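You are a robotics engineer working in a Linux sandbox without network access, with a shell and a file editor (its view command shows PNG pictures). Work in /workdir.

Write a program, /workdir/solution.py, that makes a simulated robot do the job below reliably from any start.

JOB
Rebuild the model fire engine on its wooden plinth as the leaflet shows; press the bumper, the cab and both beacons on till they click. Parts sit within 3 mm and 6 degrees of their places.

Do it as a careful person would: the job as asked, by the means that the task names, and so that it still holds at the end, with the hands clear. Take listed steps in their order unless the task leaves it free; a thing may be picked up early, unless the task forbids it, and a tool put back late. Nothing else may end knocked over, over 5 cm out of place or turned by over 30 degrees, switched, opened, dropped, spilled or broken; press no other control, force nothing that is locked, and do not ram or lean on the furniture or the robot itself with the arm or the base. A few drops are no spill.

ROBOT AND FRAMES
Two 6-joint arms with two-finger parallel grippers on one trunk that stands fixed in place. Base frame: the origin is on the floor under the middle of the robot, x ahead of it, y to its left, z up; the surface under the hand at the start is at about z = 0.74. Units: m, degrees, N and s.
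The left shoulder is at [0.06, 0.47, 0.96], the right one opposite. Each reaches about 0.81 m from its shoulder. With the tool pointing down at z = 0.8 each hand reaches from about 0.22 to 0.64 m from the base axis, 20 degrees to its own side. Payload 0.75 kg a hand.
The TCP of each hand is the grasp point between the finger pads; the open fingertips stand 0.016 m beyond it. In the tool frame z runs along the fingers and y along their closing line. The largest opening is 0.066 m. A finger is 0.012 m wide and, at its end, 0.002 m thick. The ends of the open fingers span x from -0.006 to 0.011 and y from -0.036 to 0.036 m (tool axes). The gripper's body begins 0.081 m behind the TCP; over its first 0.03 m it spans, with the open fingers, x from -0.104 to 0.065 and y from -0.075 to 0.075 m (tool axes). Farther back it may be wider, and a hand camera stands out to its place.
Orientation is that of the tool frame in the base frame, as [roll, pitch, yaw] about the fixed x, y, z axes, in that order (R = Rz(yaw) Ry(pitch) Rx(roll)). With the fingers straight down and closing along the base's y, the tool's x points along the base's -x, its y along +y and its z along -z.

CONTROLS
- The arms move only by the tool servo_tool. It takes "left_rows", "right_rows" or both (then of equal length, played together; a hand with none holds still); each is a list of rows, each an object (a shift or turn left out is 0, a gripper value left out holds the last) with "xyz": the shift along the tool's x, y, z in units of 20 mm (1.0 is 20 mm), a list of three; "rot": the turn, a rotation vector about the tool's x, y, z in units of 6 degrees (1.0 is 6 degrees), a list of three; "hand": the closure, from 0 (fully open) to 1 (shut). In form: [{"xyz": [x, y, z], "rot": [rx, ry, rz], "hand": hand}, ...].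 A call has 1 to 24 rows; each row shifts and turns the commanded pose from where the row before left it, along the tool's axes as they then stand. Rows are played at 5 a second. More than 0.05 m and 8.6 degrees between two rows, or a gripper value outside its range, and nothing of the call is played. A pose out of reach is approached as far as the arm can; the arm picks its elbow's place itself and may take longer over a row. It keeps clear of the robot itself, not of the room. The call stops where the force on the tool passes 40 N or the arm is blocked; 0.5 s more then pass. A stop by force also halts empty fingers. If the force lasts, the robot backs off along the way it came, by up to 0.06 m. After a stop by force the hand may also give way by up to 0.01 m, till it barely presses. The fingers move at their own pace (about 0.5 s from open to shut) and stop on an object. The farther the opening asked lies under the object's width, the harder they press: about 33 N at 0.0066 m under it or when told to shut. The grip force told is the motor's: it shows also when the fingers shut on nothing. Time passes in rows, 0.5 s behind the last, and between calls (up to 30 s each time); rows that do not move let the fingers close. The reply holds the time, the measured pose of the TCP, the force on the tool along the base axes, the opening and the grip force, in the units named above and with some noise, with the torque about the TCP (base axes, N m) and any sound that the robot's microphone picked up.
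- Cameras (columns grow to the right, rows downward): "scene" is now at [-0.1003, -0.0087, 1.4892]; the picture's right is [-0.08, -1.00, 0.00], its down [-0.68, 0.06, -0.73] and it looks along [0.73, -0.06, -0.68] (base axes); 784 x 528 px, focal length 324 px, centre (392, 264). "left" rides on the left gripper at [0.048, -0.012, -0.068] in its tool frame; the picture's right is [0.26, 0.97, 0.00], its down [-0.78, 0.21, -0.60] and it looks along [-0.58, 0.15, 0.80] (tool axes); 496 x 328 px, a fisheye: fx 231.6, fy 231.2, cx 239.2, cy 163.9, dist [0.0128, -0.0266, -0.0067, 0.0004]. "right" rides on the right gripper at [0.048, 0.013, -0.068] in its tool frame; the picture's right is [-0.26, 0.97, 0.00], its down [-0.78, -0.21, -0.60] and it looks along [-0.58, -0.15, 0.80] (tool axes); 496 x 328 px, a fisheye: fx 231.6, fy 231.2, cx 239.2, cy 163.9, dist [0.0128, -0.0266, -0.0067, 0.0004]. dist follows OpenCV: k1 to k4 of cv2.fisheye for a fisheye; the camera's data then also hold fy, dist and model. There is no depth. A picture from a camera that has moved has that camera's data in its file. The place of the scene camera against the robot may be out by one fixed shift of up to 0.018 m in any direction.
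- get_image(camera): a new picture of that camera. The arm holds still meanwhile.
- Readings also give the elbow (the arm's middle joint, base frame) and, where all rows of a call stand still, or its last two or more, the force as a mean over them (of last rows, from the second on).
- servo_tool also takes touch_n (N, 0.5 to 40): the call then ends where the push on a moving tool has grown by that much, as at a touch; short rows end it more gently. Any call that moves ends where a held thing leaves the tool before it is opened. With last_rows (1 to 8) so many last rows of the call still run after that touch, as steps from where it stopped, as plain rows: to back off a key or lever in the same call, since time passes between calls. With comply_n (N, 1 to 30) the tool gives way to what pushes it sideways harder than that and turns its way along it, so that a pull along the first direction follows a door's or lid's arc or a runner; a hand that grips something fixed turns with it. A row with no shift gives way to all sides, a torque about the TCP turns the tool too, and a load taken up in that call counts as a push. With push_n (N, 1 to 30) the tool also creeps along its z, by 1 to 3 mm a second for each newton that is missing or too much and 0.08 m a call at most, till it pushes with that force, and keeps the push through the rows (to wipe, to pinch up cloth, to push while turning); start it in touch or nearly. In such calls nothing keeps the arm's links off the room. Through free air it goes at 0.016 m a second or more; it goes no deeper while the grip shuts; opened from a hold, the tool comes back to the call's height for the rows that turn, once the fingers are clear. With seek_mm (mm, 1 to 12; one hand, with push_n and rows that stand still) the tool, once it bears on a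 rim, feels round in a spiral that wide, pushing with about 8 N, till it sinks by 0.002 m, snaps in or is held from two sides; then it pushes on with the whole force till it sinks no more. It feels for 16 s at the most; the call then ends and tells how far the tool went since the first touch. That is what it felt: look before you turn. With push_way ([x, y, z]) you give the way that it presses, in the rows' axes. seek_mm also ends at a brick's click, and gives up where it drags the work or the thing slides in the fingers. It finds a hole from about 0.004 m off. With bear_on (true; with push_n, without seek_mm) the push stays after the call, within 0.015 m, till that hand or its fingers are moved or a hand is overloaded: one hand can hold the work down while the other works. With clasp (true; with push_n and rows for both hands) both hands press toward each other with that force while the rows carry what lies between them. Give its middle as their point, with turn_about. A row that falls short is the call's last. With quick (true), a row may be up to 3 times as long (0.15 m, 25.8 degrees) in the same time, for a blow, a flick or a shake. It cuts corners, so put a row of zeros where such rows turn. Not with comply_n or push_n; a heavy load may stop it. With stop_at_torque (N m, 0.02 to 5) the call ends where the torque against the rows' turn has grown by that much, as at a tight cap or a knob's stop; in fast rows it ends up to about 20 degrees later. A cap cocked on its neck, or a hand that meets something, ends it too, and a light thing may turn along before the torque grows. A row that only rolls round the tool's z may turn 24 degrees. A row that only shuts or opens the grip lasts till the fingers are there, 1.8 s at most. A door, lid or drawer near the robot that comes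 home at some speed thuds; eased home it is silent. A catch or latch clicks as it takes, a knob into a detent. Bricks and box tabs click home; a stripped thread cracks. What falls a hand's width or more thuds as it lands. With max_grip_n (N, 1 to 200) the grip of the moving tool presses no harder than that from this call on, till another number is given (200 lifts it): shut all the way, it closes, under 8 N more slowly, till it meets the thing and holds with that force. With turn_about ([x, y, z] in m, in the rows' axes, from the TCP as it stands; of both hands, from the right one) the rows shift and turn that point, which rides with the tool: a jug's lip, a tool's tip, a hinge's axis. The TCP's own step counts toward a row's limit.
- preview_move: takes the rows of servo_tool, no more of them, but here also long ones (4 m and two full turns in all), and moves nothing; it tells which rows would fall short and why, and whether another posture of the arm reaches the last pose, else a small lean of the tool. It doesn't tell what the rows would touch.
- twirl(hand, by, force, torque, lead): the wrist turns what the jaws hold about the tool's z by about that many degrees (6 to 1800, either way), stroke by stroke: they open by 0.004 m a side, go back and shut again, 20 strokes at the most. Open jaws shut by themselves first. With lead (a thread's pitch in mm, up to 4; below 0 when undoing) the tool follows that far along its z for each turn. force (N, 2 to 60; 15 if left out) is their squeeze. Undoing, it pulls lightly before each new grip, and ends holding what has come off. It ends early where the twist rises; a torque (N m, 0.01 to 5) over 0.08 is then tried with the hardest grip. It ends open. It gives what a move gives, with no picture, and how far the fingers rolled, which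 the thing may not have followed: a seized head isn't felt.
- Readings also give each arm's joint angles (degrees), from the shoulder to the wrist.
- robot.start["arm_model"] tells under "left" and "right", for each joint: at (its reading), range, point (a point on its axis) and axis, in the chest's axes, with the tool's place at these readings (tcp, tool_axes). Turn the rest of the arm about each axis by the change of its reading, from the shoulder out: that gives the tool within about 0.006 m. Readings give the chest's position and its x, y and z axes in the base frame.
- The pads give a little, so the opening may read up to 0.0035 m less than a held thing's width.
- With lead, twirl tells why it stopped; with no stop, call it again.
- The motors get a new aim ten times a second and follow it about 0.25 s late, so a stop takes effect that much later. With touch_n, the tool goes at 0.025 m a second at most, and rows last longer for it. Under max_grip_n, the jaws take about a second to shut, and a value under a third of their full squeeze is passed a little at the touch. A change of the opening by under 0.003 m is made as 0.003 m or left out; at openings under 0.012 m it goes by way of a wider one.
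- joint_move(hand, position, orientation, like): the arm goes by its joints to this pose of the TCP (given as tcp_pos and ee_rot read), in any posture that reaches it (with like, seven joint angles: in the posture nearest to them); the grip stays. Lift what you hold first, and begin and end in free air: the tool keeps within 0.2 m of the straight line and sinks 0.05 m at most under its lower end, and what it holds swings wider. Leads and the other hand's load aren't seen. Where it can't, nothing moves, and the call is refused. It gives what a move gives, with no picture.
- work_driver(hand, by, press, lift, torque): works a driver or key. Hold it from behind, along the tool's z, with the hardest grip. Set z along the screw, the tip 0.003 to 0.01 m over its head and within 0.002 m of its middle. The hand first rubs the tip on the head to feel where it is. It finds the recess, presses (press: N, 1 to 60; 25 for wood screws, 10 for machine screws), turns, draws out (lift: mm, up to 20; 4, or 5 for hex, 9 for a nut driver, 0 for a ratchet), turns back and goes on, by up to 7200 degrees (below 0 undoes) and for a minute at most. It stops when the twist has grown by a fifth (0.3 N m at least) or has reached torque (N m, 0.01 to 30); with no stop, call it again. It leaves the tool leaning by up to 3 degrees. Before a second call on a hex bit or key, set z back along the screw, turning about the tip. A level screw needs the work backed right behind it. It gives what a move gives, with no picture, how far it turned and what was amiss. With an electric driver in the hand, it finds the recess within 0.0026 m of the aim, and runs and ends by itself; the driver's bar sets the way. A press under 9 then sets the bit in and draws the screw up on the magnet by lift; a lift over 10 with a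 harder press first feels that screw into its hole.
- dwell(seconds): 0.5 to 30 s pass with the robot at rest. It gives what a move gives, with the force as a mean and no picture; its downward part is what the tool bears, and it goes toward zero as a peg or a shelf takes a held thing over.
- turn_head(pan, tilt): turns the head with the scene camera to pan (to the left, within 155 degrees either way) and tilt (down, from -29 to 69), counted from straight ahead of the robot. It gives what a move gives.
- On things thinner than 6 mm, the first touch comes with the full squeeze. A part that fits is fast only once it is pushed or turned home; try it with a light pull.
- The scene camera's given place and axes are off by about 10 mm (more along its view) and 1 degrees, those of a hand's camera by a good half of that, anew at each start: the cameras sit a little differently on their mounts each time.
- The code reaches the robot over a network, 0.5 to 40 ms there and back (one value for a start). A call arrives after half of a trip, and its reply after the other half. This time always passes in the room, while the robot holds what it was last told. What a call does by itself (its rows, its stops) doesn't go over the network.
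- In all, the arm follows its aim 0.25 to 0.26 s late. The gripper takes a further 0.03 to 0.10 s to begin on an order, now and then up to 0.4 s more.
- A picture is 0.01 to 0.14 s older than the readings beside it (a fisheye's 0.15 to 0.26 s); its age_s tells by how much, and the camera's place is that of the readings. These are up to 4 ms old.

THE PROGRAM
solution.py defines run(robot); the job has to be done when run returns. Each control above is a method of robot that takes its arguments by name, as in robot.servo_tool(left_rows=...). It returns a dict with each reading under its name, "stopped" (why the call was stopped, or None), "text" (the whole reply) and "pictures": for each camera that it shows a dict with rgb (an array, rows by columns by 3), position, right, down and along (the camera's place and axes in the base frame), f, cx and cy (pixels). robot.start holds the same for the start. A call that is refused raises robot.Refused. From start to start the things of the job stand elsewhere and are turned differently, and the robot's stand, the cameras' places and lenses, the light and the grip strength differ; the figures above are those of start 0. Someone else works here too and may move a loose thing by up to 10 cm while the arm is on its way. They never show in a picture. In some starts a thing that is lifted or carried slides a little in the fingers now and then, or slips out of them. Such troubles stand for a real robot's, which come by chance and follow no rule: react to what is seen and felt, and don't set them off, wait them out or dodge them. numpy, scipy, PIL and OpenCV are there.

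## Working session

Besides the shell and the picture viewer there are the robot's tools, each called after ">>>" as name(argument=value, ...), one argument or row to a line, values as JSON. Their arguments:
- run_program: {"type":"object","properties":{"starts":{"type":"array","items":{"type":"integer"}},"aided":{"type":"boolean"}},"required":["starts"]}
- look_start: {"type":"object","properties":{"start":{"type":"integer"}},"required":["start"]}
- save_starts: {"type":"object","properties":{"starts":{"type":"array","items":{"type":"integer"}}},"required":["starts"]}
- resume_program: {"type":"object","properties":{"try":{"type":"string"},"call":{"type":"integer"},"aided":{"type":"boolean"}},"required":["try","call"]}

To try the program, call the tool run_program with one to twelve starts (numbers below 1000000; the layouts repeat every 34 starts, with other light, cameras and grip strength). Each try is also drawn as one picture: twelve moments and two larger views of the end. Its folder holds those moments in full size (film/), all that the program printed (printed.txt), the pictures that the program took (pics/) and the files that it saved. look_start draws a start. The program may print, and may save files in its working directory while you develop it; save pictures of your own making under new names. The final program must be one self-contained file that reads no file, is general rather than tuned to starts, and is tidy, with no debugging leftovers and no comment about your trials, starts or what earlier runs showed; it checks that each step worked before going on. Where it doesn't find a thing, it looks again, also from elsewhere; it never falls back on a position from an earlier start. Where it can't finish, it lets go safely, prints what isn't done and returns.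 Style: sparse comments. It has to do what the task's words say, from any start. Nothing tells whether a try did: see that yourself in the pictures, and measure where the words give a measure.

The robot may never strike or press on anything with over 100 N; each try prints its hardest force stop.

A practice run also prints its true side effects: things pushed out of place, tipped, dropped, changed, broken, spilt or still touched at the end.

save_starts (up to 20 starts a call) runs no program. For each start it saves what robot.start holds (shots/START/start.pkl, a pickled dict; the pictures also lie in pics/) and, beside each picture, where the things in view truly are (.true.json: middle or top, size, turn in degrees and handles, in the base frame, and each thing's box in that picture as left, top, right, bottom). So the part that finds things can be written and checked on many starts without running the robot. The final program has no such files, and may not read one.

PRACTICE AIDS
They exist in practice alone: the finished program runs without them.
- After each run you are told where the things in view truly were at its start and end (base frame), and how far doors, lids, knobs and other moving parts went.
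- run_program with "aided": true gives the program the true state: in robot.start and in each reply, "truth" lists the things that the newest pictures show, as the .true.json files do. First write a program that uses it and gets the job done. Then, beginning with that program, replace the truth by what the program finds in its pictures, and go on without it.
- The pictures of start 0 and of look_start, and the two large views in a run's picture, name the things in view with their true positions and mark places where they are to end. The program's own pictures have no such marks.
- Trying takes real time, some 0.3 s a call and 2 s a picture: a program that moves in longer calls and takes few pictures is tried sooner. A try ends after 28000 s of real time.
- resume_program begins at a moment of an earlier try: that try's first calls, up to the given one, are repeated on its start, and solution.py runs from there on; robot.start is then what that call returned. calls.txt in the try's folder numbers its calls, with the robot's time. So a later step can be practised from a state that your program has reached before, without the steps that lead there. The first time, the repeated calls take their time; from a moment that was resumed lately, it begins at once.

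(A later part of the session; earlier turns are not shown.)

>>> run_program(
  starts=[18,8],
  aided=true,
)

```text
start 18: the program ran to its end; ended at 706 s after 458 calls; force stops 0; side effects: none; picture: runs/016_start18/film.png
truly, at the start (base frame, m): fire engine chassis middle [0.49, -0.066, 0.784], turned -89.0 degrees; headlight panel middle [0.621, 0.234, 0.749], turned 25.0 degrees; brass bell middle [0.527, 0.259, 0.756], turned -149.0 degrees; siren middle [0.549, 0.298, 0.758], turned -23.0 degrees; cab interior middle [0.287, 0.248, 0.765], turned -125.0 degrees; engine cover middle [0.407, 0.217, 0.761], turned -32.0 degrees; tool locker middle [0.549, -0.384, 0.755], turned 104.0 degrees; yellow ladder middle [0.496, -0.385, 0.755], turned 102.0 degrees; boom cradle middle [0.353, -0.438, 0.767], turned -2.0 degrees; boom turret middle [0.357, -0.361, 0.764], turned 132.0 degrees; main boom middle [0.38, -0.072, 0.758], turned -87.0 degrees; basket boom middle [0.311, -0.083, 0.754], turned -88.0 degrees; rescue basket middle [0.483, -0.475, 0.76], turned 131.0 degrees; front bumper middle [0.501, 0.196, 0.756], turned -93.0 degrees; fire engine cab middle [0.38, 0.343, 0.778], turned -33.0 degrees; amber beacon middle [0.347, 0.175, 0.755], turned 139.0 degrees
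truly, at the end (base frame, m): fire engine chassis middle [0.49, -0.066, 0.784], turned -89.0 degrees; headlight panel middle [0.487, 0.071, 0.788], turned 91.0 degrees; siren middle [0.549, 0.298, 0.758], turned -23.0 degrees; cab interior middle [0.287, 0.248, 0.765], turned -125.0 degrees; engine cover middle [0.408, 0.217, 0.761], turned -32.0 degrees; tool locker middle [0.549, -0.384, 0.755], turned 104.0 degrees; yellow ladder middle [0.496, -0.385, 0.755], turned 102.0 degrees; boom cradle middle [0.353, -0.438, 0.767], turned -2.0 degrees; boom turret middle [0.433, -0.306, 0.764], turned 134.0 degrees; main boom middle [0.381, -0.072, 0.758], turned -87.0 degrees; basket boom middle [0.311, -0.083, 0.754], turned -88.0 degrees; rescue basket middle [0.483, -0.475, 0.76], turned 131.0 degrees; front bumper middle [0.489, 0.098, 0.788], turned -89.0 degrees; fire engine cab middle [0.38, 0.343, 0.778], turned -33.0 degrees; amber beacon middle [0.347, 0.175, 0.755], turned 139.0 degrees
Stopped: the headlight panel won't go on. Not done: headlight panel, siren, bell, interior, cab, left beacon, right beacon, engine cover, cradle, ladder, locker, turret, main boom, basket boom, basket.
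built 1 calls 458 pictures 87 troubles [" headlight panel the headlight panel doesn't sit", " headlight panel the panel isn't where it was", ' headlight panel the grip on the panel missed', ' headlight panel the grip on the panel missed', ' headlight panel the grip on the panel missed', ' headlight panel the grip on the panel missed', ' headlight panel the grip on the panel missed', ' headlight panel the grip on the panel missed', ' headlight panel the grip on the panel missed']

start 8: the program ran to its end; ended at 1244 s after 1234 calls; force stops 1, the hardest at 40 N; side effects: none; picture: runs/016_start8/film.png
truly, at the start (base frame, m): fire engine chassis middle [0.505, -0.054, 0.784], turned -91.0 degrees; headlight panel middle [0.678, 0.242, 0.749], turned -12.0 degrees; brass bell middle [0.509, 0.285, 0.756], turned -63.0 degrees; siren middle [0.504, 0.247, 0.758], turned -115.0 degrees; cab interior middle [0.571, 0.396, 0.763], turned -92.0 degrees; engine cover middle [0.387, 0.396, 0.759], turned -130.0 degrees; tool locker middle [0.478, -0.31, 0.755], turned -9.0 degrees; yellow ladder middle [0.65, -0.392, 0.747], turned -162.0 degrees; boom cradle middle [0.309, -0.329, 0.767], turned 71.0 degrees; boom turret middle [0.459, -0.456, 0.764], turned -5.0 degrees; main boom middle [0.395, -0.058, 0.758], turned -88.0 degrees; basket boom middle [0.325, -0.067, 0.754], turned -90.0 degrees; rescue basket middle [0.355, -0.403, 0.76], turned 40.0 degrees; front bumper middle [0.575, 0.3, 0.756], turned 91.0 degrees; fire engine cab middle [0.438, 0.284, 0.778], turned 108.0 degrees; amber beacon middle [0.338, 0.215, 0.755], turned -151.0 degrees
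truly, at the end (base frame, m): fire engine chassis middle [0.506, -0.055, 0.784], turned -91.0 degrees; headlight panel middle [0.508, 0.102, 0.8], turned -91.0 degrees; siren middle [0.478, 0.108, 0.8], turned -91.0 degrees; cab interior middle [0.508, 0.066, 0.801], turned -91.0 degrees; engine cover middle [0.507, 0.002, 0.809], turned -91.0 degrees; tool locker middle [0.478, -0.094, 0.819], turned 89.0 degrees; boom cradle middle [0.507, -0.029, 0.831], turned -92.0 degrees; boom turret middle [0.504, -0.185, 0.828], turned -1.0 degrees; main boom middle [0.505, -0.1, 0.848], turned -91.0 degrees; basket boom middle [0.325, -0.067, 0.754], turned -90.0 degrees; rescue basket middle [0.355, -0.403, 0.76], turned 40.0 degrees; front bumper middle [0.509, 0.109, 0.788], turned -91.0 degrees; fire engine cab middle [0.508, 0.058, 0.814], turned -91.0 degrees
solution.py:1523: RuntimeWarning: invalid value encountered in arccos
  glance = np.arccos(0.58 * tools[:, 2, 0] - 0.81 * tools[:, 2, 2]) / DEG
Stopped: the basket boom won't go on. Not done: basket boom, basket.
built 14 calls 1234 pictures 141 troubles [' siren the siren sits badly in the hand', ' basket boom the basket boom is out of reach', ' basket boom the basket boom is out of reach', ' basket boom the basket boom is out of reach', ' basket boom the basket boom is out of reach', ' basket boom the basket boom is out of reach', ' basket boom the basket boom is out of reach', ' basket boom the basket boom is out of reach', ' basket boom the basket boom is out of reach', ' basket boom the basket boom is out of reach']
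```

```bash
cd /workdir && grep -vE "  down|settle|  look " runs/016_start18/notes.txt | head -75 | cut -c1-230
```

```text
[78] find 20 1 of 1 []
[78]    found chassis [72. -0. 36.] 1.40 0.75 TRUTH [-0.  -0.   0.1] yaw -0 tilt 0/0
[78]    find took 1 s
[78] find 20 16 of 16 [('cover', ([ -8., 285.,  13.]), (1.62), (0.1)), ('basket', ([  60., -410.,   13.]), (1.16), (0.39)), ('cradle', ([ -69., -372.,   19.]), (1.2), (0.39)), ('siren', ([134., 364.,  10.]), (1.11), (0.49)), ('pan
[97] find 25 16 of 16 [('cover', ([ -8., 285.,  13.]), (1.66), (0.14)), ('siren', ([134., 364.,  10.]), (1.13), (0.63)), ('panel', ([207., 299.,   2.]), (0.94), (0.06))]
[107] find 28 16 of 16 []
[107]    found cab [-34. 411.  30.] 1.50 0.30 TRUTH [ 4.7  0.  -0.2] yaw -0 tilt 0/0
[107]    found locker [ 128. -320.    7.] 1.62 0.18 TRUTH [-2.6  0.5  0.1] yaw -0 tilt 0/0
[107]    found main boom [-38.  -5.  11.] 1.38 0.19 TRUTH [ 0.6  1.2 -0.5] yaw -1 tilt 0/0
[107]    found turret [ -64. -295.   17.] 1.61 1.00 TRUTH [76.  54.6 -0.6] yaw 95 tilt 0/0
[107]    found basket boom [-108.  -15.    6.] 1.65 0.17 TRUTH [1.5 1.3 0.1] yaw -0 tilt 0/0
[107]    found ladder [  75. -319.    7.] 1.46 0.55 TRUTH [-2.5  0.3  0. ] yaw -0 tilt 0/0
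[107]    found bumper [ 85. 262.   9.] 1.42 0.34 TRUTH [ 3.1 -0.7 -0.7] yaw 0 tilt 0/0
[107]    found interior [-129.  317.   17.] 1.49 0.48 TRUTH [4.3 1.3 0.2] yaw -1 tilt 0/0
[107]    found beacon [-32. 171.   7.] 1.47 0.38 TRUTH [2.7 0.4 0. ] yaw 80 tilt 0/0
[107]    found bell [113. 325.   8.] 1.44 0.39 TRUTH [ 2.9 -0.6 -0.3] yaw -150 tilt 0/0
[107]    found beacon [-68. 244.   7.] 1.37 0.37 TRUTH [ 2.3 -0.8  0. ] yaw 144 tilt 0/0
[107]    found basket [  60. -410.   13.] 1.38 0.44 TRUTH [-2.9  1.1 -1. ] yaw -0 tilt 0/0
[107]    found cradle [ -69. -372.   19.] 1.28 0.49 TRUTH [-2.5  2.5  0. ] yaw 180 tilt 0/0
[107]    found cover [ -8. 285.  13.] 1.59 0.17 TRUTH [ 3.  -0.2  0. ] yaw 180 tilt 0/0
[107]    found siren [134. 364.  10.] 1.18 0.61 TRUTH [ 4.1 -1.4  0.5] yaw 1 tilt 0/0
[107]    found panel [207. 299.   2.] 1.00 0.15 TRUTH [ 2.7 -1.5 -0.9] yaw -0 tilt 0/0
[107]    find took 28 s
[107] PLAN bumper left cost 1.7 width 22.6 opening 38.6 [ 85.37 262.34   8.68] -> [ 72.71 164.35  31.01] True [ 0.13 -0.01 -0.99]
[110]    locate 32 0.12 -0.04 0.00 -0.00 -0.00 0.19 share 0.68 TRUTH [ 3.  -0.6 -0.7] yaw -0 tilt 0/0
[110]    likeness 1.33
[115]    locate 33 0.01 -0.04 0.00 -0.00 -0.00 0.08 share 0.65 TRUTH [ 3.  -0.6 -0.7] yaw -0 tilt 0/0
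[122]    locate 34 0.05 -0.01 -0.00 0.00 0.00 -0.06 share 0.62 TRUTH [ 2.9 -0.6 -0.7] yaw -0 tilt 0/0
[123]    gripped 22.0 24.6
[126]    wide 0.07 -0.06 0.09 -0.02 -0.11 0.46 0.58 against 0.58
[126]    in hand 35 0.08 -0.07 0.03 -0.02 -0.05 0.46 share 0.58 width 22.0 TRUTH [ 2.2 -0.6  0.1] yaw -0 tilt 0/0
[126]    astray 0.64 -0.07 -0.14 -0.02 -0.16 0.46 [ 0.67 -0.08 -0.15]
[129]    in hand 36 0.07 -0.02 0.03 -0.04 0.12 0.09 share 0.63 width 22.0 TRUTH [ 2.1  0.4 -0.6] yaw -1 tilt 0/0
[129]    watch chassis -0.08 -0.25 0.00 0.01 -0.00 0.03 0.74
[133]    in hand 37 0.01 -0.02 0.00 -0.04 0.09 0.09 share 0.63 width 22.0 TRUTH [ 1.7  0.8 -1.1] yaw -0 tilt 0/0
[133]    watch chassis -0.07 -0.05 0.00 0.01 -0.00 -0.02 0.75
[144]    press 5 [-0.02  0.05 -0.12  0.07  0.15 -0.04] [ 72.83 163.85  32.86] [-8.4, 8.5, 5.8] 
[145]    press 8 [-0.02  0.05 -0.09  0.07  0.12 -0.04] [ 72.83 163.95  32.75] [1.8, -2.5, 8.9] 
[146]    press 11 [-0.02 -0.03  0.08  0.09 -0.12 -0.06] [ 72.99 163.82  32.66] [-9.3, 8.9, 11.1] 
[147]    press 14 [-0.01 -0.03  0.12  0.09 -0.15 -0.06] [ 72.99 163.92  32.55] [-2.9, 1.8, 12.0] 
[148]    >> servo_tool None ['heard: snap']
[148]    press 17 [ 0.12  0.08  0.08 -0.24 -0.14  0.3 ] [ 72.91 164.26  31.5 ] [0.7, -0.1, 15.9] snap
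[158]    SITS bumper 0.01 -0.01 0.32 0.34 -0.01 0.17 [0.61, 0.57, 0.53]
[158]    RESULT bumper 38 True TRUTH [2.  0.1 0.3] yaw -0 tilt 0/0
[158] PLAN headlight panel left cost 2.2 width 39.4 opening 55.4 [206.53 298.86   1.88] -> [ 72.52 157.74  41.97] True [ 0.35  0.16 -0.92]
[162]    locate 39 0.01 0.06 -0.00 0.00 -0.01 -0.16 share 0.64 TRUTH [ 2.6 -1.6 -0.9] yaw -0 tilt 0/0
[162]    likeness 1.57
[169]    locate 40 -0.11 0.06 0.00 0.00 -0.01 0.01 share 0.63 TRUTH [ 2.8 -1.6 -0.9] yaw -0 tilt 0/0
[180]    locate 41 -0.08 0.04 0.00 0.00 -0.01 -0.19 share 0.61 TRUTH [ 2.8 -1.7 -0.9] yaw -0 tilt 0/0
[181]    gripped 39.1 24.7
[184]    wide 1.10 -0.00 -1.71 -0.07 -0.79 0.16 0.75 against 0.64
[184]    in hand 42 1.10 -0.00 -1.71 -0.07 -0.79 0.16 share 0.75 width 39.1 TRUTH [ 2.8 -1.2 -2.8] yaw 0 tilt 1/1
[184]    astray 0.95 -0.00 -0.69 -0.07 -0.93 0.16 [ 1.14 -0.   -0.61]
[188]    in hand 43 0.04 -0.00 0.00 0.05 -0.00 -0.08 share 0.68 width 39.1 TRUTH [ 1.7 -0.6 -3.1] yaw -0 tilt 1/0
[188]    watch chassis -0.08 0.45 -0.00 -0.01 -0.00 -0.02 0.63
[188]    watch carrier 0.00 -0.17 -0.00 0.00 -0.00 0.07 0.71
[197]    wide -5.41 -0.01 7.42 0.04 -3.59 -0.08 0.66 against 0.52
[197]    in hand 44 -5.41 -0.01 7.42 0.04 -3.59 -0.08 share 0.66 width 39.1 TRUTH [ 1.8 -2.2  5.8] yaw -0 tilt 1/4
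[197]    watch chassis -0.07 0.10 -0.00 -0.00 -0.00 -0.01 0.61
[197]    watch carrier -0.05 -0.01 -0.00 -0.00 -0.00 0.03 0.62
[221]    SITS panel -0.02 -0.03 7.29 0.15 -0.07 0.28 [0.57, 0.66, 0.74]
[221]    RESULT panel 45 False TRUTH [ -0.3 -21.3 -19. ] yaw -169 tilt 90/0
[221] TROUBLE headlight panel the headlight panel doesn't sit
[223] PLAN headlight panel left cost 0.9 width 39.4 opening 55.4 [ 72.39 158.31  59.05] -> [ 72.42 158.11  41.94] True [ 0.   -0.26 -0.97]
[227]    locate 46 0.60 -1.04 0.00 0.00 0.00 0.46 share 0.30 TRUTH [ -0.9 -20.3 -19. ] yaw -170 tilt 90/0
[227]    likeness 0.29
[227] TROUBLE headlight panel the panel isn't where it was
[229] find 0 0 of 1 []
[233]    looked at [ 76. 244.   5.]
[233] find 1 0 of 1 []
[236]    looked at [166. 158.   5.]
[236] find 2 0 of 1 []
[239]    looked at [-34. 114.   5.]
[239] find 3 0 of 1 []
[242]    looked at [-120.  212.    5.]
```

```bash
cd /workdir && cat t2.py t3.py | cut -c1-250; python3 t2.py 016_start18 41 42 43 44 45 46
```

```text
from dev import *
r=Run(sys.argv[1]); ns=[int(a) for a in sys.argv[2:]]
ims=[r.show(n,1.6) for n in ns]
cv2.imwrite('v/a.png',np.vstack([np.hstack(ims[i:i+2]+[0*ims[0]]*(2-len(ims[i:i+2]))) for i in range(0,len(ims),2)])[:,:,::-1])
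from dev import *
r=Run(sys.argv[1]); ns=[int(a) for a in sys.argv[2:]]
ims=[r.show(n,2.6)[0:600,330:950] for n in ns]
montage(ims,3,'v/a.png',labels=ns)
```

View /workdir/v/a.png

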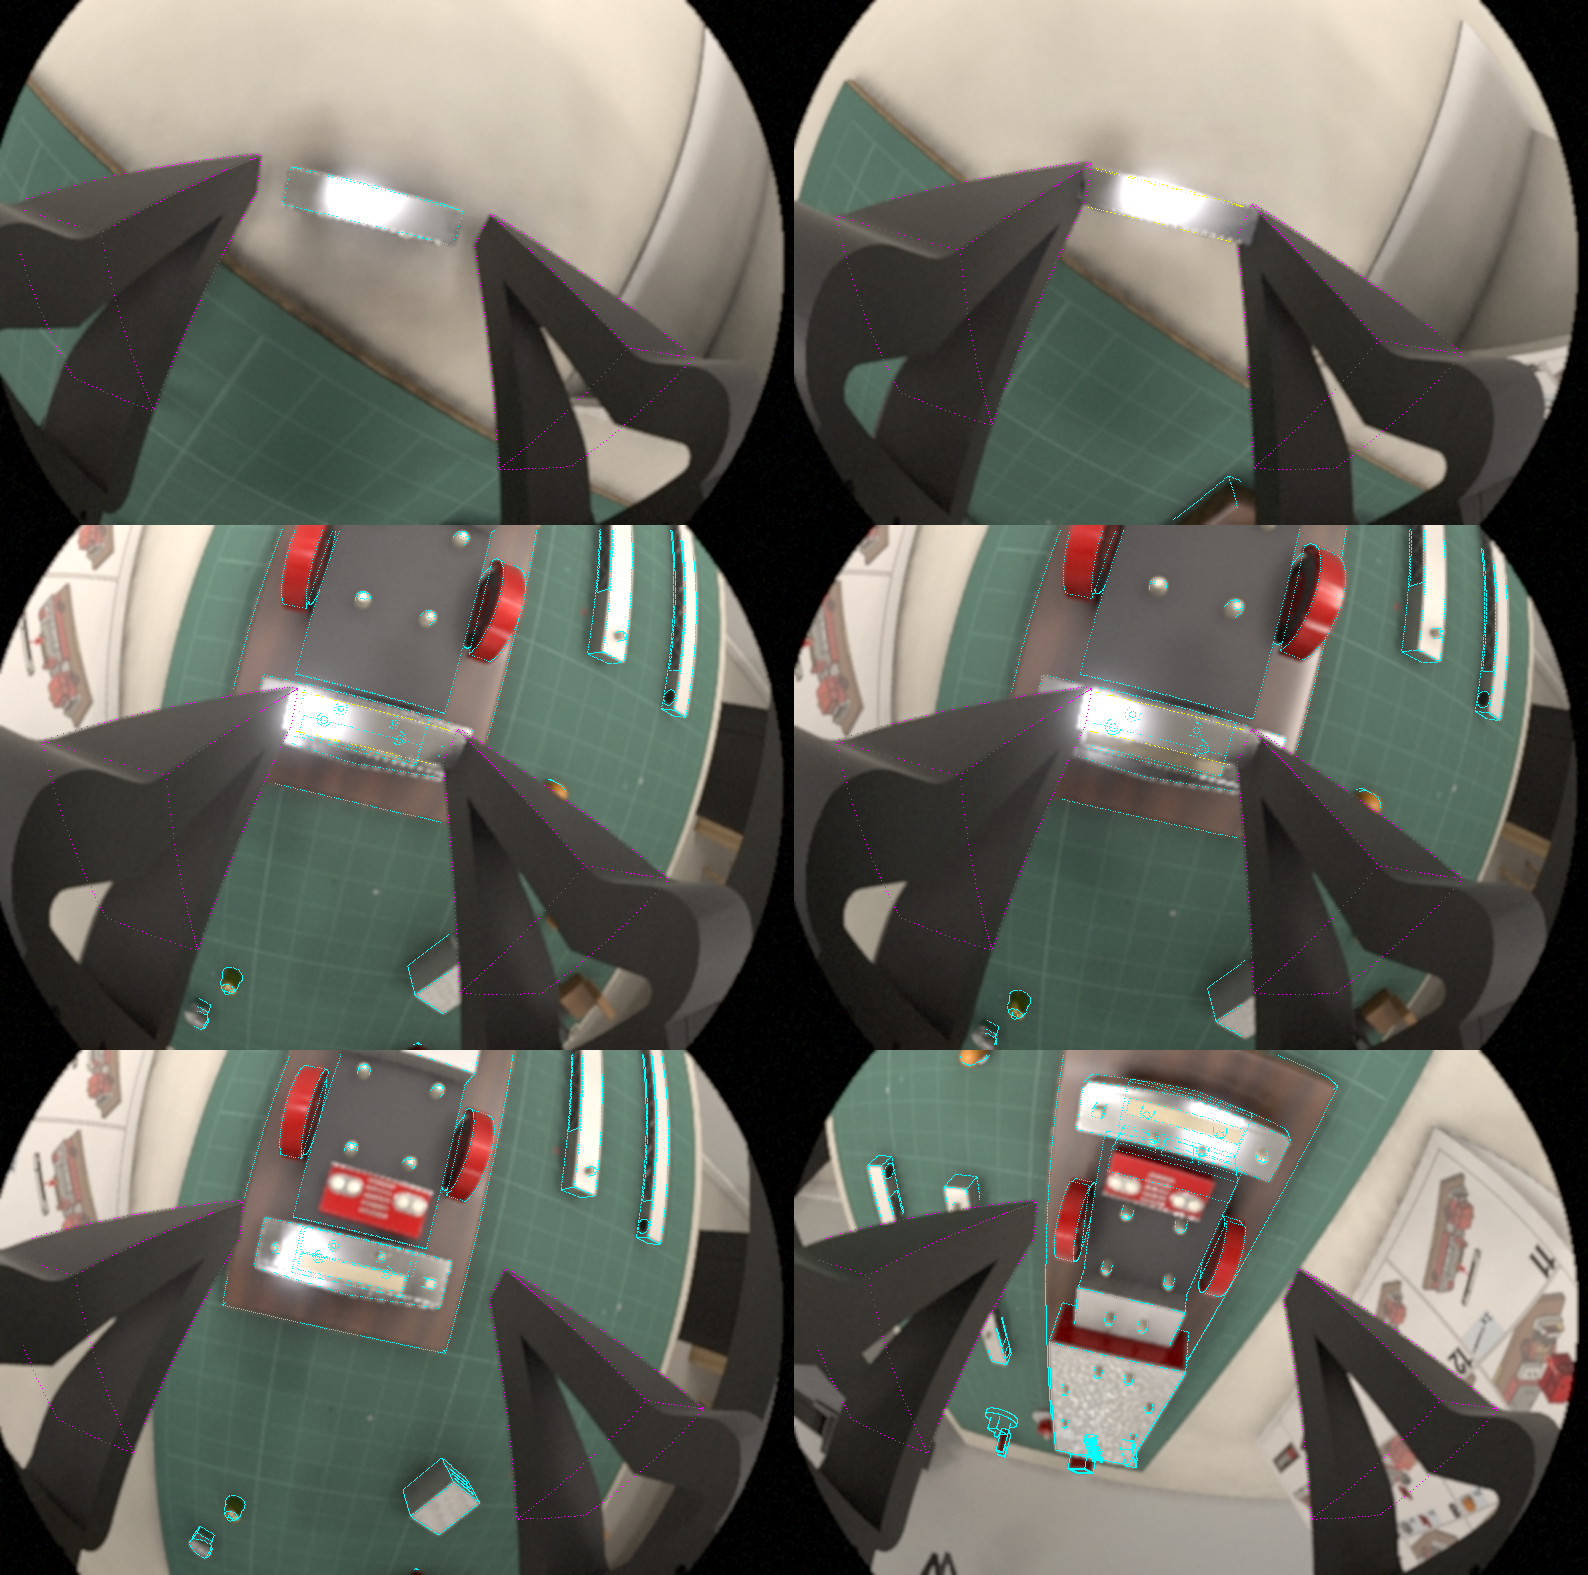

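```bash
cd /workdir && ls && wc -l src/*.py && cat mk.sh
```

```text
__pycache__
both.sh
c1.py
c2.py
cfit.py
crops.py
d1.py
d2.py
d3.py
d4.py
d5.py
dev.py
e1.py
e2.py
e3.py
f1.py
fake.py
fake2.py
ffit.py
g1.py
g2.py
k1.py
lay.py
mfit.py
mk.sh
o3.py
old
ortho.py
p1.py
p2.py
p3.py
p4.py
p5.py
pfit.py
pics
plot.py
prep.py
runs
s1.py
shots
solution.py
src
start0
t1.py
t2.py
t3.py
t4.py
t5.py
t6.py
t7.py
tab.py
tab2.py
tab3.py
util.py
v
   213 src/a_geom.py
    24 src/b_prim.py
   233 src/b_qkit.py
   212 src/c_pic.py
   105 src/d_kin.py
    69 src/e_fit.py
   174 src/f_find.py
   213 src/g_scene.py
   254 src/h_arm.py
   165 src/i_plan.py
   129 src/k_look.py
   305 src/m_job.py
    91 src/x_log.py
  2187 total
#!/bin/bash
cd /workdir
if [ $# = 0 ]; then cat src/[a-w]_*.py | grep -v '^ *note(' > solution.py; else cat src/[a-w]_*.py $(for f in "$@"; do echo src/$f.py; done) > solution.py; fi
python3 -m py_compile solution.py
```

```bash
cd /workdir && cat src/m_job.py
```

```text
# The job

# Where to try in turn, in mm beside the spot aimed at, when a part comes to stand on its pins' tips.
PECKS = [(0, 0), (0, 0), (0.7, 0), (-0.7, 0), (0, 0.7), (0, -0.7), (0.9, 0.9), (-0.9, -0.9), (0.9, -0.9), (-0.9, 0.9),
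         (1.7, 0), (-1.7, 0), (0, 1.7), (0, -1.7)]


def squared(place, grasp, share=1.0):
    """Where a part at this place in the hand comes to lie when the jaws have closed on it and turned it square."""
    middle = apply(grasp, PAD)
    face = np.eye(3)[np.abs(grasp[:3, 1]).argmax()]
    axis = place[:3, :3] @ face * np.sign(face @ grasp[:3, 1])
    R = turn(share * unit(np.cross(axis, [0, 1, 0])) * np.arccos(min(axis[1], 1))) @ place[:3, :3]
    return pose(apply(place, middle) * [1, 0, 1], R) @ pose(-middle)


class Builder(Bench):
    def __init__(self, robot):
        super().__init__(robot)
        self.built, self.loose, self.lost = {}, [], []

    def build(self):
        self.get_bearings()
        pictures = self.survey()
        for chassis in self.find([CHASSIS], pictures):
            self.built["chassis"] = chassis
        if not self.built:
            raise Trouble("the chassis can't be found")
        self.loose = self.find([kind for _, kind, *_ in STEPS], pictures)
        del pictures
        for step in STEPS:
            self.mount(step)
        self.park()

    def mount(self, step):
        shunned = []
        for _ in range(9):
            try:
                if self.transfer(step, shunned):
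                    return
            except Trouble as trouble:
                note("TROUBLE", step[0], trouble)
                self.recover(step)
        raise Trouble("the %s won't go on" % step[0])

    def seat(self, step):
        return self.built[step[2]].T @ pose(step[3])

    def lose(self, thing, near):
        self.loose.remove(thing)
        self.scene.things.remove(thing)
        self.lost.append((thing.kind, near))

    def transfer(self, step, shunned):
        """Takes the part to its seat, or to where it can be taken better. True once it sits."""
        kind = step[1]
        while self.lost:
            missing, near = self.lost.pop()
            self.loose += self.find([missing], [], near)
        if not any(thing.kind is kind for thing in self.loose):
            self.loose += self.find([kind], [])
        things = [thing for thing in self.loose if thing.kind is kind]
        seat = things and reachable_seat(self.arms, self.scene, things[0], self.seat(step))
        if not things or seat is None:
            raise Trouble("the %s is %s" % (step[0], "out of reach" if things else "nowhere to be seen"))
        plans = [(plan_transfer(self.arms, self.scene, thing, seat, shunned), thing) for thing in things]
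        if not any(plan for plan, _ in plans):
            plans = [(plan_fetch(self.arms, self.scene, thing, shunned), thing) for thing in things]
        plan, thing = min(plans, key=lambda pair: pair[0].cost if pair[0] else np.inf)
        if plan is None:
            raise Trouble("no hand gets at the %s" % step[0])
        arm, thing.T = plan.arm, thing.T @ plan.spin
        note("PLAN", step[0], arm.side, "cost %.1f width %.1f opening %.1f" % (plan.cost, plan.width, plan.opening), thing.centre, "->", plan.goal is not None and plan.goal[:3, 3], plan.final, (thing.T @ plan.grasp)[:3, 2])
        shunned.append((arm, thing.T @ plan.grasp))
        self.park(but=arm)
        self.pick(thing, plan)
        shunned.pop()
        astray = offset(arm.load.place, inv(plan.grasp))
        note("   astray", fmt(astray), apply(arm.load.place @ plan.grasp, PAD) - PAD)
        if plan.goal is None or np.linalg.norm(astray[3:]) > 6 * DEG or np.linalg.norm(apply(arm.load.place @ plan.grasp, PAD) - PAD) > 3:
            plan = plan_transfer(self.arms, self.scene, thing, seat, holder=arm, direct=plan.goal is not None)
            if plan is None:
                raise Trouble("there is no room to set the %s down" % step[0])
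        if not plan.final:
            self.set_down(arm, plan.goal)
            return False
        return self.insert(arm, step, plan.goal)

    def recover(self, step):
        """Draws the hands up, and sets down what they still hold."""
        for arm in self.arms:
            if arm.load and arm.width < 1.2:
                self.lose(arm.load.thing, arm.tool[:3, 3])
                arm.load = None
            if not arm.parked:
                with contextlib.suppress(Trouble):
                    arm.glide([backed(arm.tool, max(110 - arm.tool[2, 3], 30))], pace=12)
                    if not arm.load:
                        arm.grip(OPEN)
                        continue
                    self.in_hand(arm, arm.look())
                    plan = plan_transfer(self.arms, self.scene, arm.load.thing, self.seat(step), holder=arm, direct=False)
                    self.set_down(arm, plan.goal if plan else arm.load.origin)
                if arm.load and arm.width < 1.2:
                    self.recover(step)

    def locate(self, thing, pic, shift=2.0, angle=3.0, reaches=(3, 2)):
        """Refits a loose part with a new picture; the older ones count only if they agree."""
        alone = self.scene.fit(thing, [pic], rest_prior(thing, shift, angle), reaches=reaches)[0]
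        moved = np.abs(apply(alone, thing.shape.corners) - apply(thing.T, thing.shape.corners)).max() > 2 and not thing.kind.round
        thing.pictures = [pic] if moved else thing.pictures[-3:] + [pic]
        thing.T, _, share = self.scene.fit(thing, thing.pictures, rest_prior(thing, shift, angle), reaches=reaches)
        return share

    def pick(self, thing, plan):
        arm = plan.arm

        def hold(dz=0.0):
            return backed(thing.T @ plan.grasp, dz)

        tips = apply(hold(), [(x, y * plan.opening / 2, 16) for x in (-1.1, 8.9) for y in (-1, 1)])
        clear = max(apply(thing.T, thing.shape.corners)[:, 2].max() - tips[:, 2].min(), 4) + 3
        if arm.width < OPEN - 4:
            arm.grip(OPEN)
        arm.travel(hold(clear + 28))
        pic = arm.appraise(arm.look())
        self.locate(thing, pic, 3, 4, (6, 4, 3, 2))
        likeness = self.scene.likeness(thing, pic)
        note("   likeness %.2f" % likeness)
        if likeness < 0.6:
            self.lose(thing, thing.centre)
            raise Trouble("the %s isn't where it was" % thing.kind.name)
        if arm.strain(hold()) == np.inf or self.scene.hand_gap(hold(), plan.opening, [thing]) < -0.5:
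            raise Trouble("the %s lies otherwise than thought" % thing.kind.name)
        arm.grip(plan.opening)
        arm.glide([hold(clear + 6)])
        arm.settle(hold(clear + 2), within=1.0)
        self.locate(thing, arm.look())
        for dz in np.arange(clear - 2, 1, -4):
            arm.step(hold(dz))
            if np.linalg.norm(arm.miss(hold(dz))[:2]) > 1.5:
                arm.settle(hold(dz), within=1.0, tries=3)
        arm.settle(hold(), within=0.8)
        if arm.miss(hold())[2] > 3.5:
            raise Trouble("the fingers don't get down round the %s" % thing.kind.name)
        self.locate(thing, arm.look())
        place = inv(arm.tool) @ thing.T
        arm.grip(0, max_grip_n=25)
        note("   gripped", arm.width, arm.reply[arm.side + "_grasp_force"])
        if arm.width < 1.2 or abs(arm.width - plan.width) > 3 + 0.5 * plan.width * (plan.goal is None):
            arm.grip(plan.opening)
            raise Trouble("the grip on the %s missed" % thing.kind.name)
        arm.load = Load(thing, place * 1 if thing.kind.round else squared(place, plan.grasp), arm.width)
        arm.load.place[1, 3] -= apply(arm.load.place @ plan.grasp, PAD)[1]
        thing.pictures = []
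        arm.glide([raised(arm.tool, 25)], pace=12)
        self.in_hand(arm, arm.look(), [squared(place, plan.grasp, share) for share in (0, 0.33, 0.67) if plan.goal is None])

    def in_hand(self, arm, pic, guesses=()):
        """Refits the held part, and looks farther if it may have slid or turned between the pads."""
        load, view = arm.load, [(pic.seen_from(arm.mount), np.eye(4), [])]
        shape, down = load.thing.shape, -arm.tool[2, :3] * [1, 0, 1]
        place, _, share = fit_shape(shape, load.place, view, spread(np.array([0.4, 0.3, 0.3]), 0.7), (4, 3, 2))
        if guesses or share < load.share - 0.08 or np.abs(apply(place, shape.corners) - apply(load.place, shape.corners)).max() > 1.2:
            moves = [np.r_[down * slide, 0, swing * DEG, 0] for slide in (-2, 0, 2, 4, 6, 9) for swing in (0, -6, 6, -14, 14)]
            starts = [*guesses, *(nudge(pose(PAD), move) @ pose(-PAD) @ load.place for move in moves)]
            prior = spread(np.array([1, 0.4, 1]), np.array([1, 3, 1]) + 3 * bool(guesses))
            other, _, better = max((fit_shape(shape, T, view, prior, (4, 3, 2, 2), most=140) for T in starts), key=lambda fit: fit[2])
            note("   wide", fmt(offset(other, load.place)), "%.2f against %.2f" % (better, share))
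            if guesses or better > share + 0.07:
                place, share = other, better
        load.place, load.share = place, share
        load.thing.T = arm.tool @ place

    def set_down(self, arm, goal):
        load = arm.load
        arm.travel(raised(goal, 18) @ inv(load.place))
        self.in_hand(arm, arm.look())
        for dz in (9, 5, 2.5):
            arm.settle(raised(goal, dz) @ inv(load.place), within=2, tries=3)
        for dz in (1, 0, -1, -2):
            arm.step(raised(goal, dz) @ inv(load.place), learn=False)
            if apply(arm.tool @ load.place, load.thing.shape.corners)[:, 2].min() < 0.4:
                break
        load.thing.T = resting(load.thing.shape, arm.tool @ load.place)
        self.locate(load.thing, self.release(arm), reaches=(5, 3, 2))

    def release(self, arm):
        """Opens as far as there is room, draws back, and takes a picture."""
        arm.relax()
        tool, thing = arm.tool, arm.load.thing
        margin = next((m for m in (16, 11, 7) if self.scene.hand_gap(tool, min(arm.width + m, OPEN), [thing], 3) > 1.5), 4)
        arm.load = None
        arm.grip(min(arm.width + margin, OPEN))
        for dz in np.arange(3, apply(thing.T, thing.shape.corners)[:, 2].max() - tool[2, 3] + 22, 4):
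            arm.step(backed(tool, dz))
        arm.glide([backed(arm.tool, 30)], pace=12)
        arm.grip(OPEN)
        return arm.look()

    def watch(self, step, arm):
        """Refits the held part, the chassis and this step's carrier with a new picture."""
        pic, chassis, carrier = arm.look(), self.built["chassis"], self.built[step[2]]
        if arm.load:
            self.in_hand(arm, pic)
            pic = pic.seen_from(pic.T, pic.free & ~grown(pic.covered(arm.load.thing.shape.solids, arm.load.thing.T), 3))
        chassis.pictures = chassis.pictures[-1:] + [pic]
        T, _, share = self.scene.fit(chassis, chassis.pictures, rest_prior(chassis, 1.0, 0.4), reaches=(4, 3, 2), most=700)
        note("   watch chassis", fmt(offset(T, chassis.T)), "%.2f" % share)
        shift = T @ inv(chassis.T)
        for thing in self.built.values():
            thing.T = shift @ thing.T
        if carrier is not chassis:
            T, _, share = self.scene.fit(carrier, [pic], spread(np.array([0.5, 0.5, 0.1]), np.array([0.1, 0.1, 0.4])), reaches=(3, 2), most=500)
            note("   watch carrier", fmt(offset(T, carrier.T)), "%.2f" % share)
            carrier.T = T

    def insert(self, arm, step, goal):
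        """Sets the held part on its pins, presses it home if it clicks, and lets go. True if it then sits."""
        load, kind, twist = arm.load, step[1], inv(self.seat(step)) @ goal
        tipped = np.arccos(min(twist[2, 2], 1)) > 2 * DEG
        arm.sounds, self.built["chassis"].pictures = "", []

        def aim(dz, aside=(0, 0)):
            return nudge(self.seat(step) @ twist, np.array([*aside, dz, 0, 0, 0])) @ inv(load.place)

        def height():
            return arm.miss(aim(0), load.place[:3, 3])[2]

        arm.travel(aim(kind.lead_in + 18))
        self.watch(step, arm)
        for dz in np.arange(kind.lead_in + 4, kind.entry + 6, -5):
            arm.settle(aim(dz), load.place[:3, 3], within=1.0, tries=6)
        deep = 3.8 if kind.press else 2.0 + 1.5 * tipped
        for aside in PECKS:
            if arm.strain(aim(0)) == np.inf or self.scene.hand_gap(aim(0), load.width, [load.thing]) < -1.5:
                raise Trouble("the %s sits badly in the hand" % step[0])
            arm.settle(aim(kind.entry + 4, aside), load.place[:3, 3], within=0.8, tries=6)
            self.watch(step, arm)
            arm.settle(aim(kind.entry + 2, aside), load.place[:3, 3], within=0.45)
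            for dz in np.arange(kind.entry + 0.5, -3, -1.5):
                arm.step(aim(dz, aside), load.place[:3, 3], learn=dz > 1 and height() < dz + 3)
                note("   down %.1f" % dz, arm.miss(aim(0), load.place[:3, 3]), offset(arm.tool, aim(0))[3:] / DEG, arm.reply[arm.side + "_force"])
                if height() < 0.5 or height() > max(dz + 6, deep):
                    break
            if height() < deep:
                break
            arm.relax()
        else:
            raise Trouble("the %s doesn't find its pins" % step[0])
        if kind.press:
            arm.press(load.place[:3, 3], (5, 8, 11, 14, 17), lambda: "snap" in arm.sounds or height() < -2.5)
        load.thing.T = self.seat(step) @ kind.spins[np.argmax([np.trace(spin.T @ twist) for spin in kind.spins])]
        hold = arm.tool
        if not self.sits(load.thing, self.release(arm)):
            raise Trouble("the %s doesn't sit" % step[0])
        if kind.press and "snap" not in arm.sounds:
            self.press_home(arm, load.thing, hold[:3, :3])
        self.loose.remove(load.thing)
        self.built[step[0]] = load.thing
        return True

    def sits(self, thing, pic):
        """Whether the part is down on its seat. If it isn't, it is taken to be where the picture shows it."""
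        seat, fits = thing.T, []
        for dz in (0, 3.5, 7):
            thing.T = raised(seat, dz)
            fits.append(self.scene.fit(thing, [pic], spread(np.array([0.5, 0.5, 2]), np.array([2, 2, 1.5])), reaches=(4, 3, 2)))
        T, _, share = max(fits, key=lambda fit: fit[2])
        note("   SITS", thing.kind.name, fmt(offset(T, seat)), [round(fit[2], 2) for fit in fits])
        error = offset(T, seat)
        good = np.linalg.norm(error[:3]) < (3.5 if thing.kind.press else 2.5) and np.linalg.norm(error[3:5]) < 5 * DEG
        thing.T = seat if good else T
        return good

    def press_home(self, arm, thing, R):
        """Presses on the part with the closed fingertips till it clicks."""
        tip = np.array([3.9 - np.clip(50 * R[2, 0], -5, 5), 0, 16])
        arm.grip(0)
        for shift in (0, 2, -2):
            touch = pose(apply(thing.T, np.add(thing.kind.press, (shift, 0, 0))), R) @ pose(-tip)
            arm.travel(raised(touch, 16))
            for dz in (8, 4):
                arm.settle(raised(touch, dz), tip, within=0.8)
            for dz in (2, 0, -1):
                arm.step(raised(touch, dz), tip, learn=False)
            arm.press(tip, (6, 10, 14, 18, 22, 26, 30), lambda: "snap" in arm.sounds or arm.miss(touch, tip)[2] < -3)
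            arm.glide([raised(touch, 25)], pace=12)
            if "snap" in arm.sounds:
                break
        else:
            print("No click was heard from the %s." % thing.kind.name)
        arm.grip(OPEN)


def run(robot):
    builder = Builder(robot)
    try:
        builder.build()
    except Trouble as trouble:
        print("Stopped: %s. Not done: %s." % (trouble, ", ".join(name for name, *_ in STEPS if name not in builder.built)))
        with contextlib.suppress(Trouble):
            builder.park()
```

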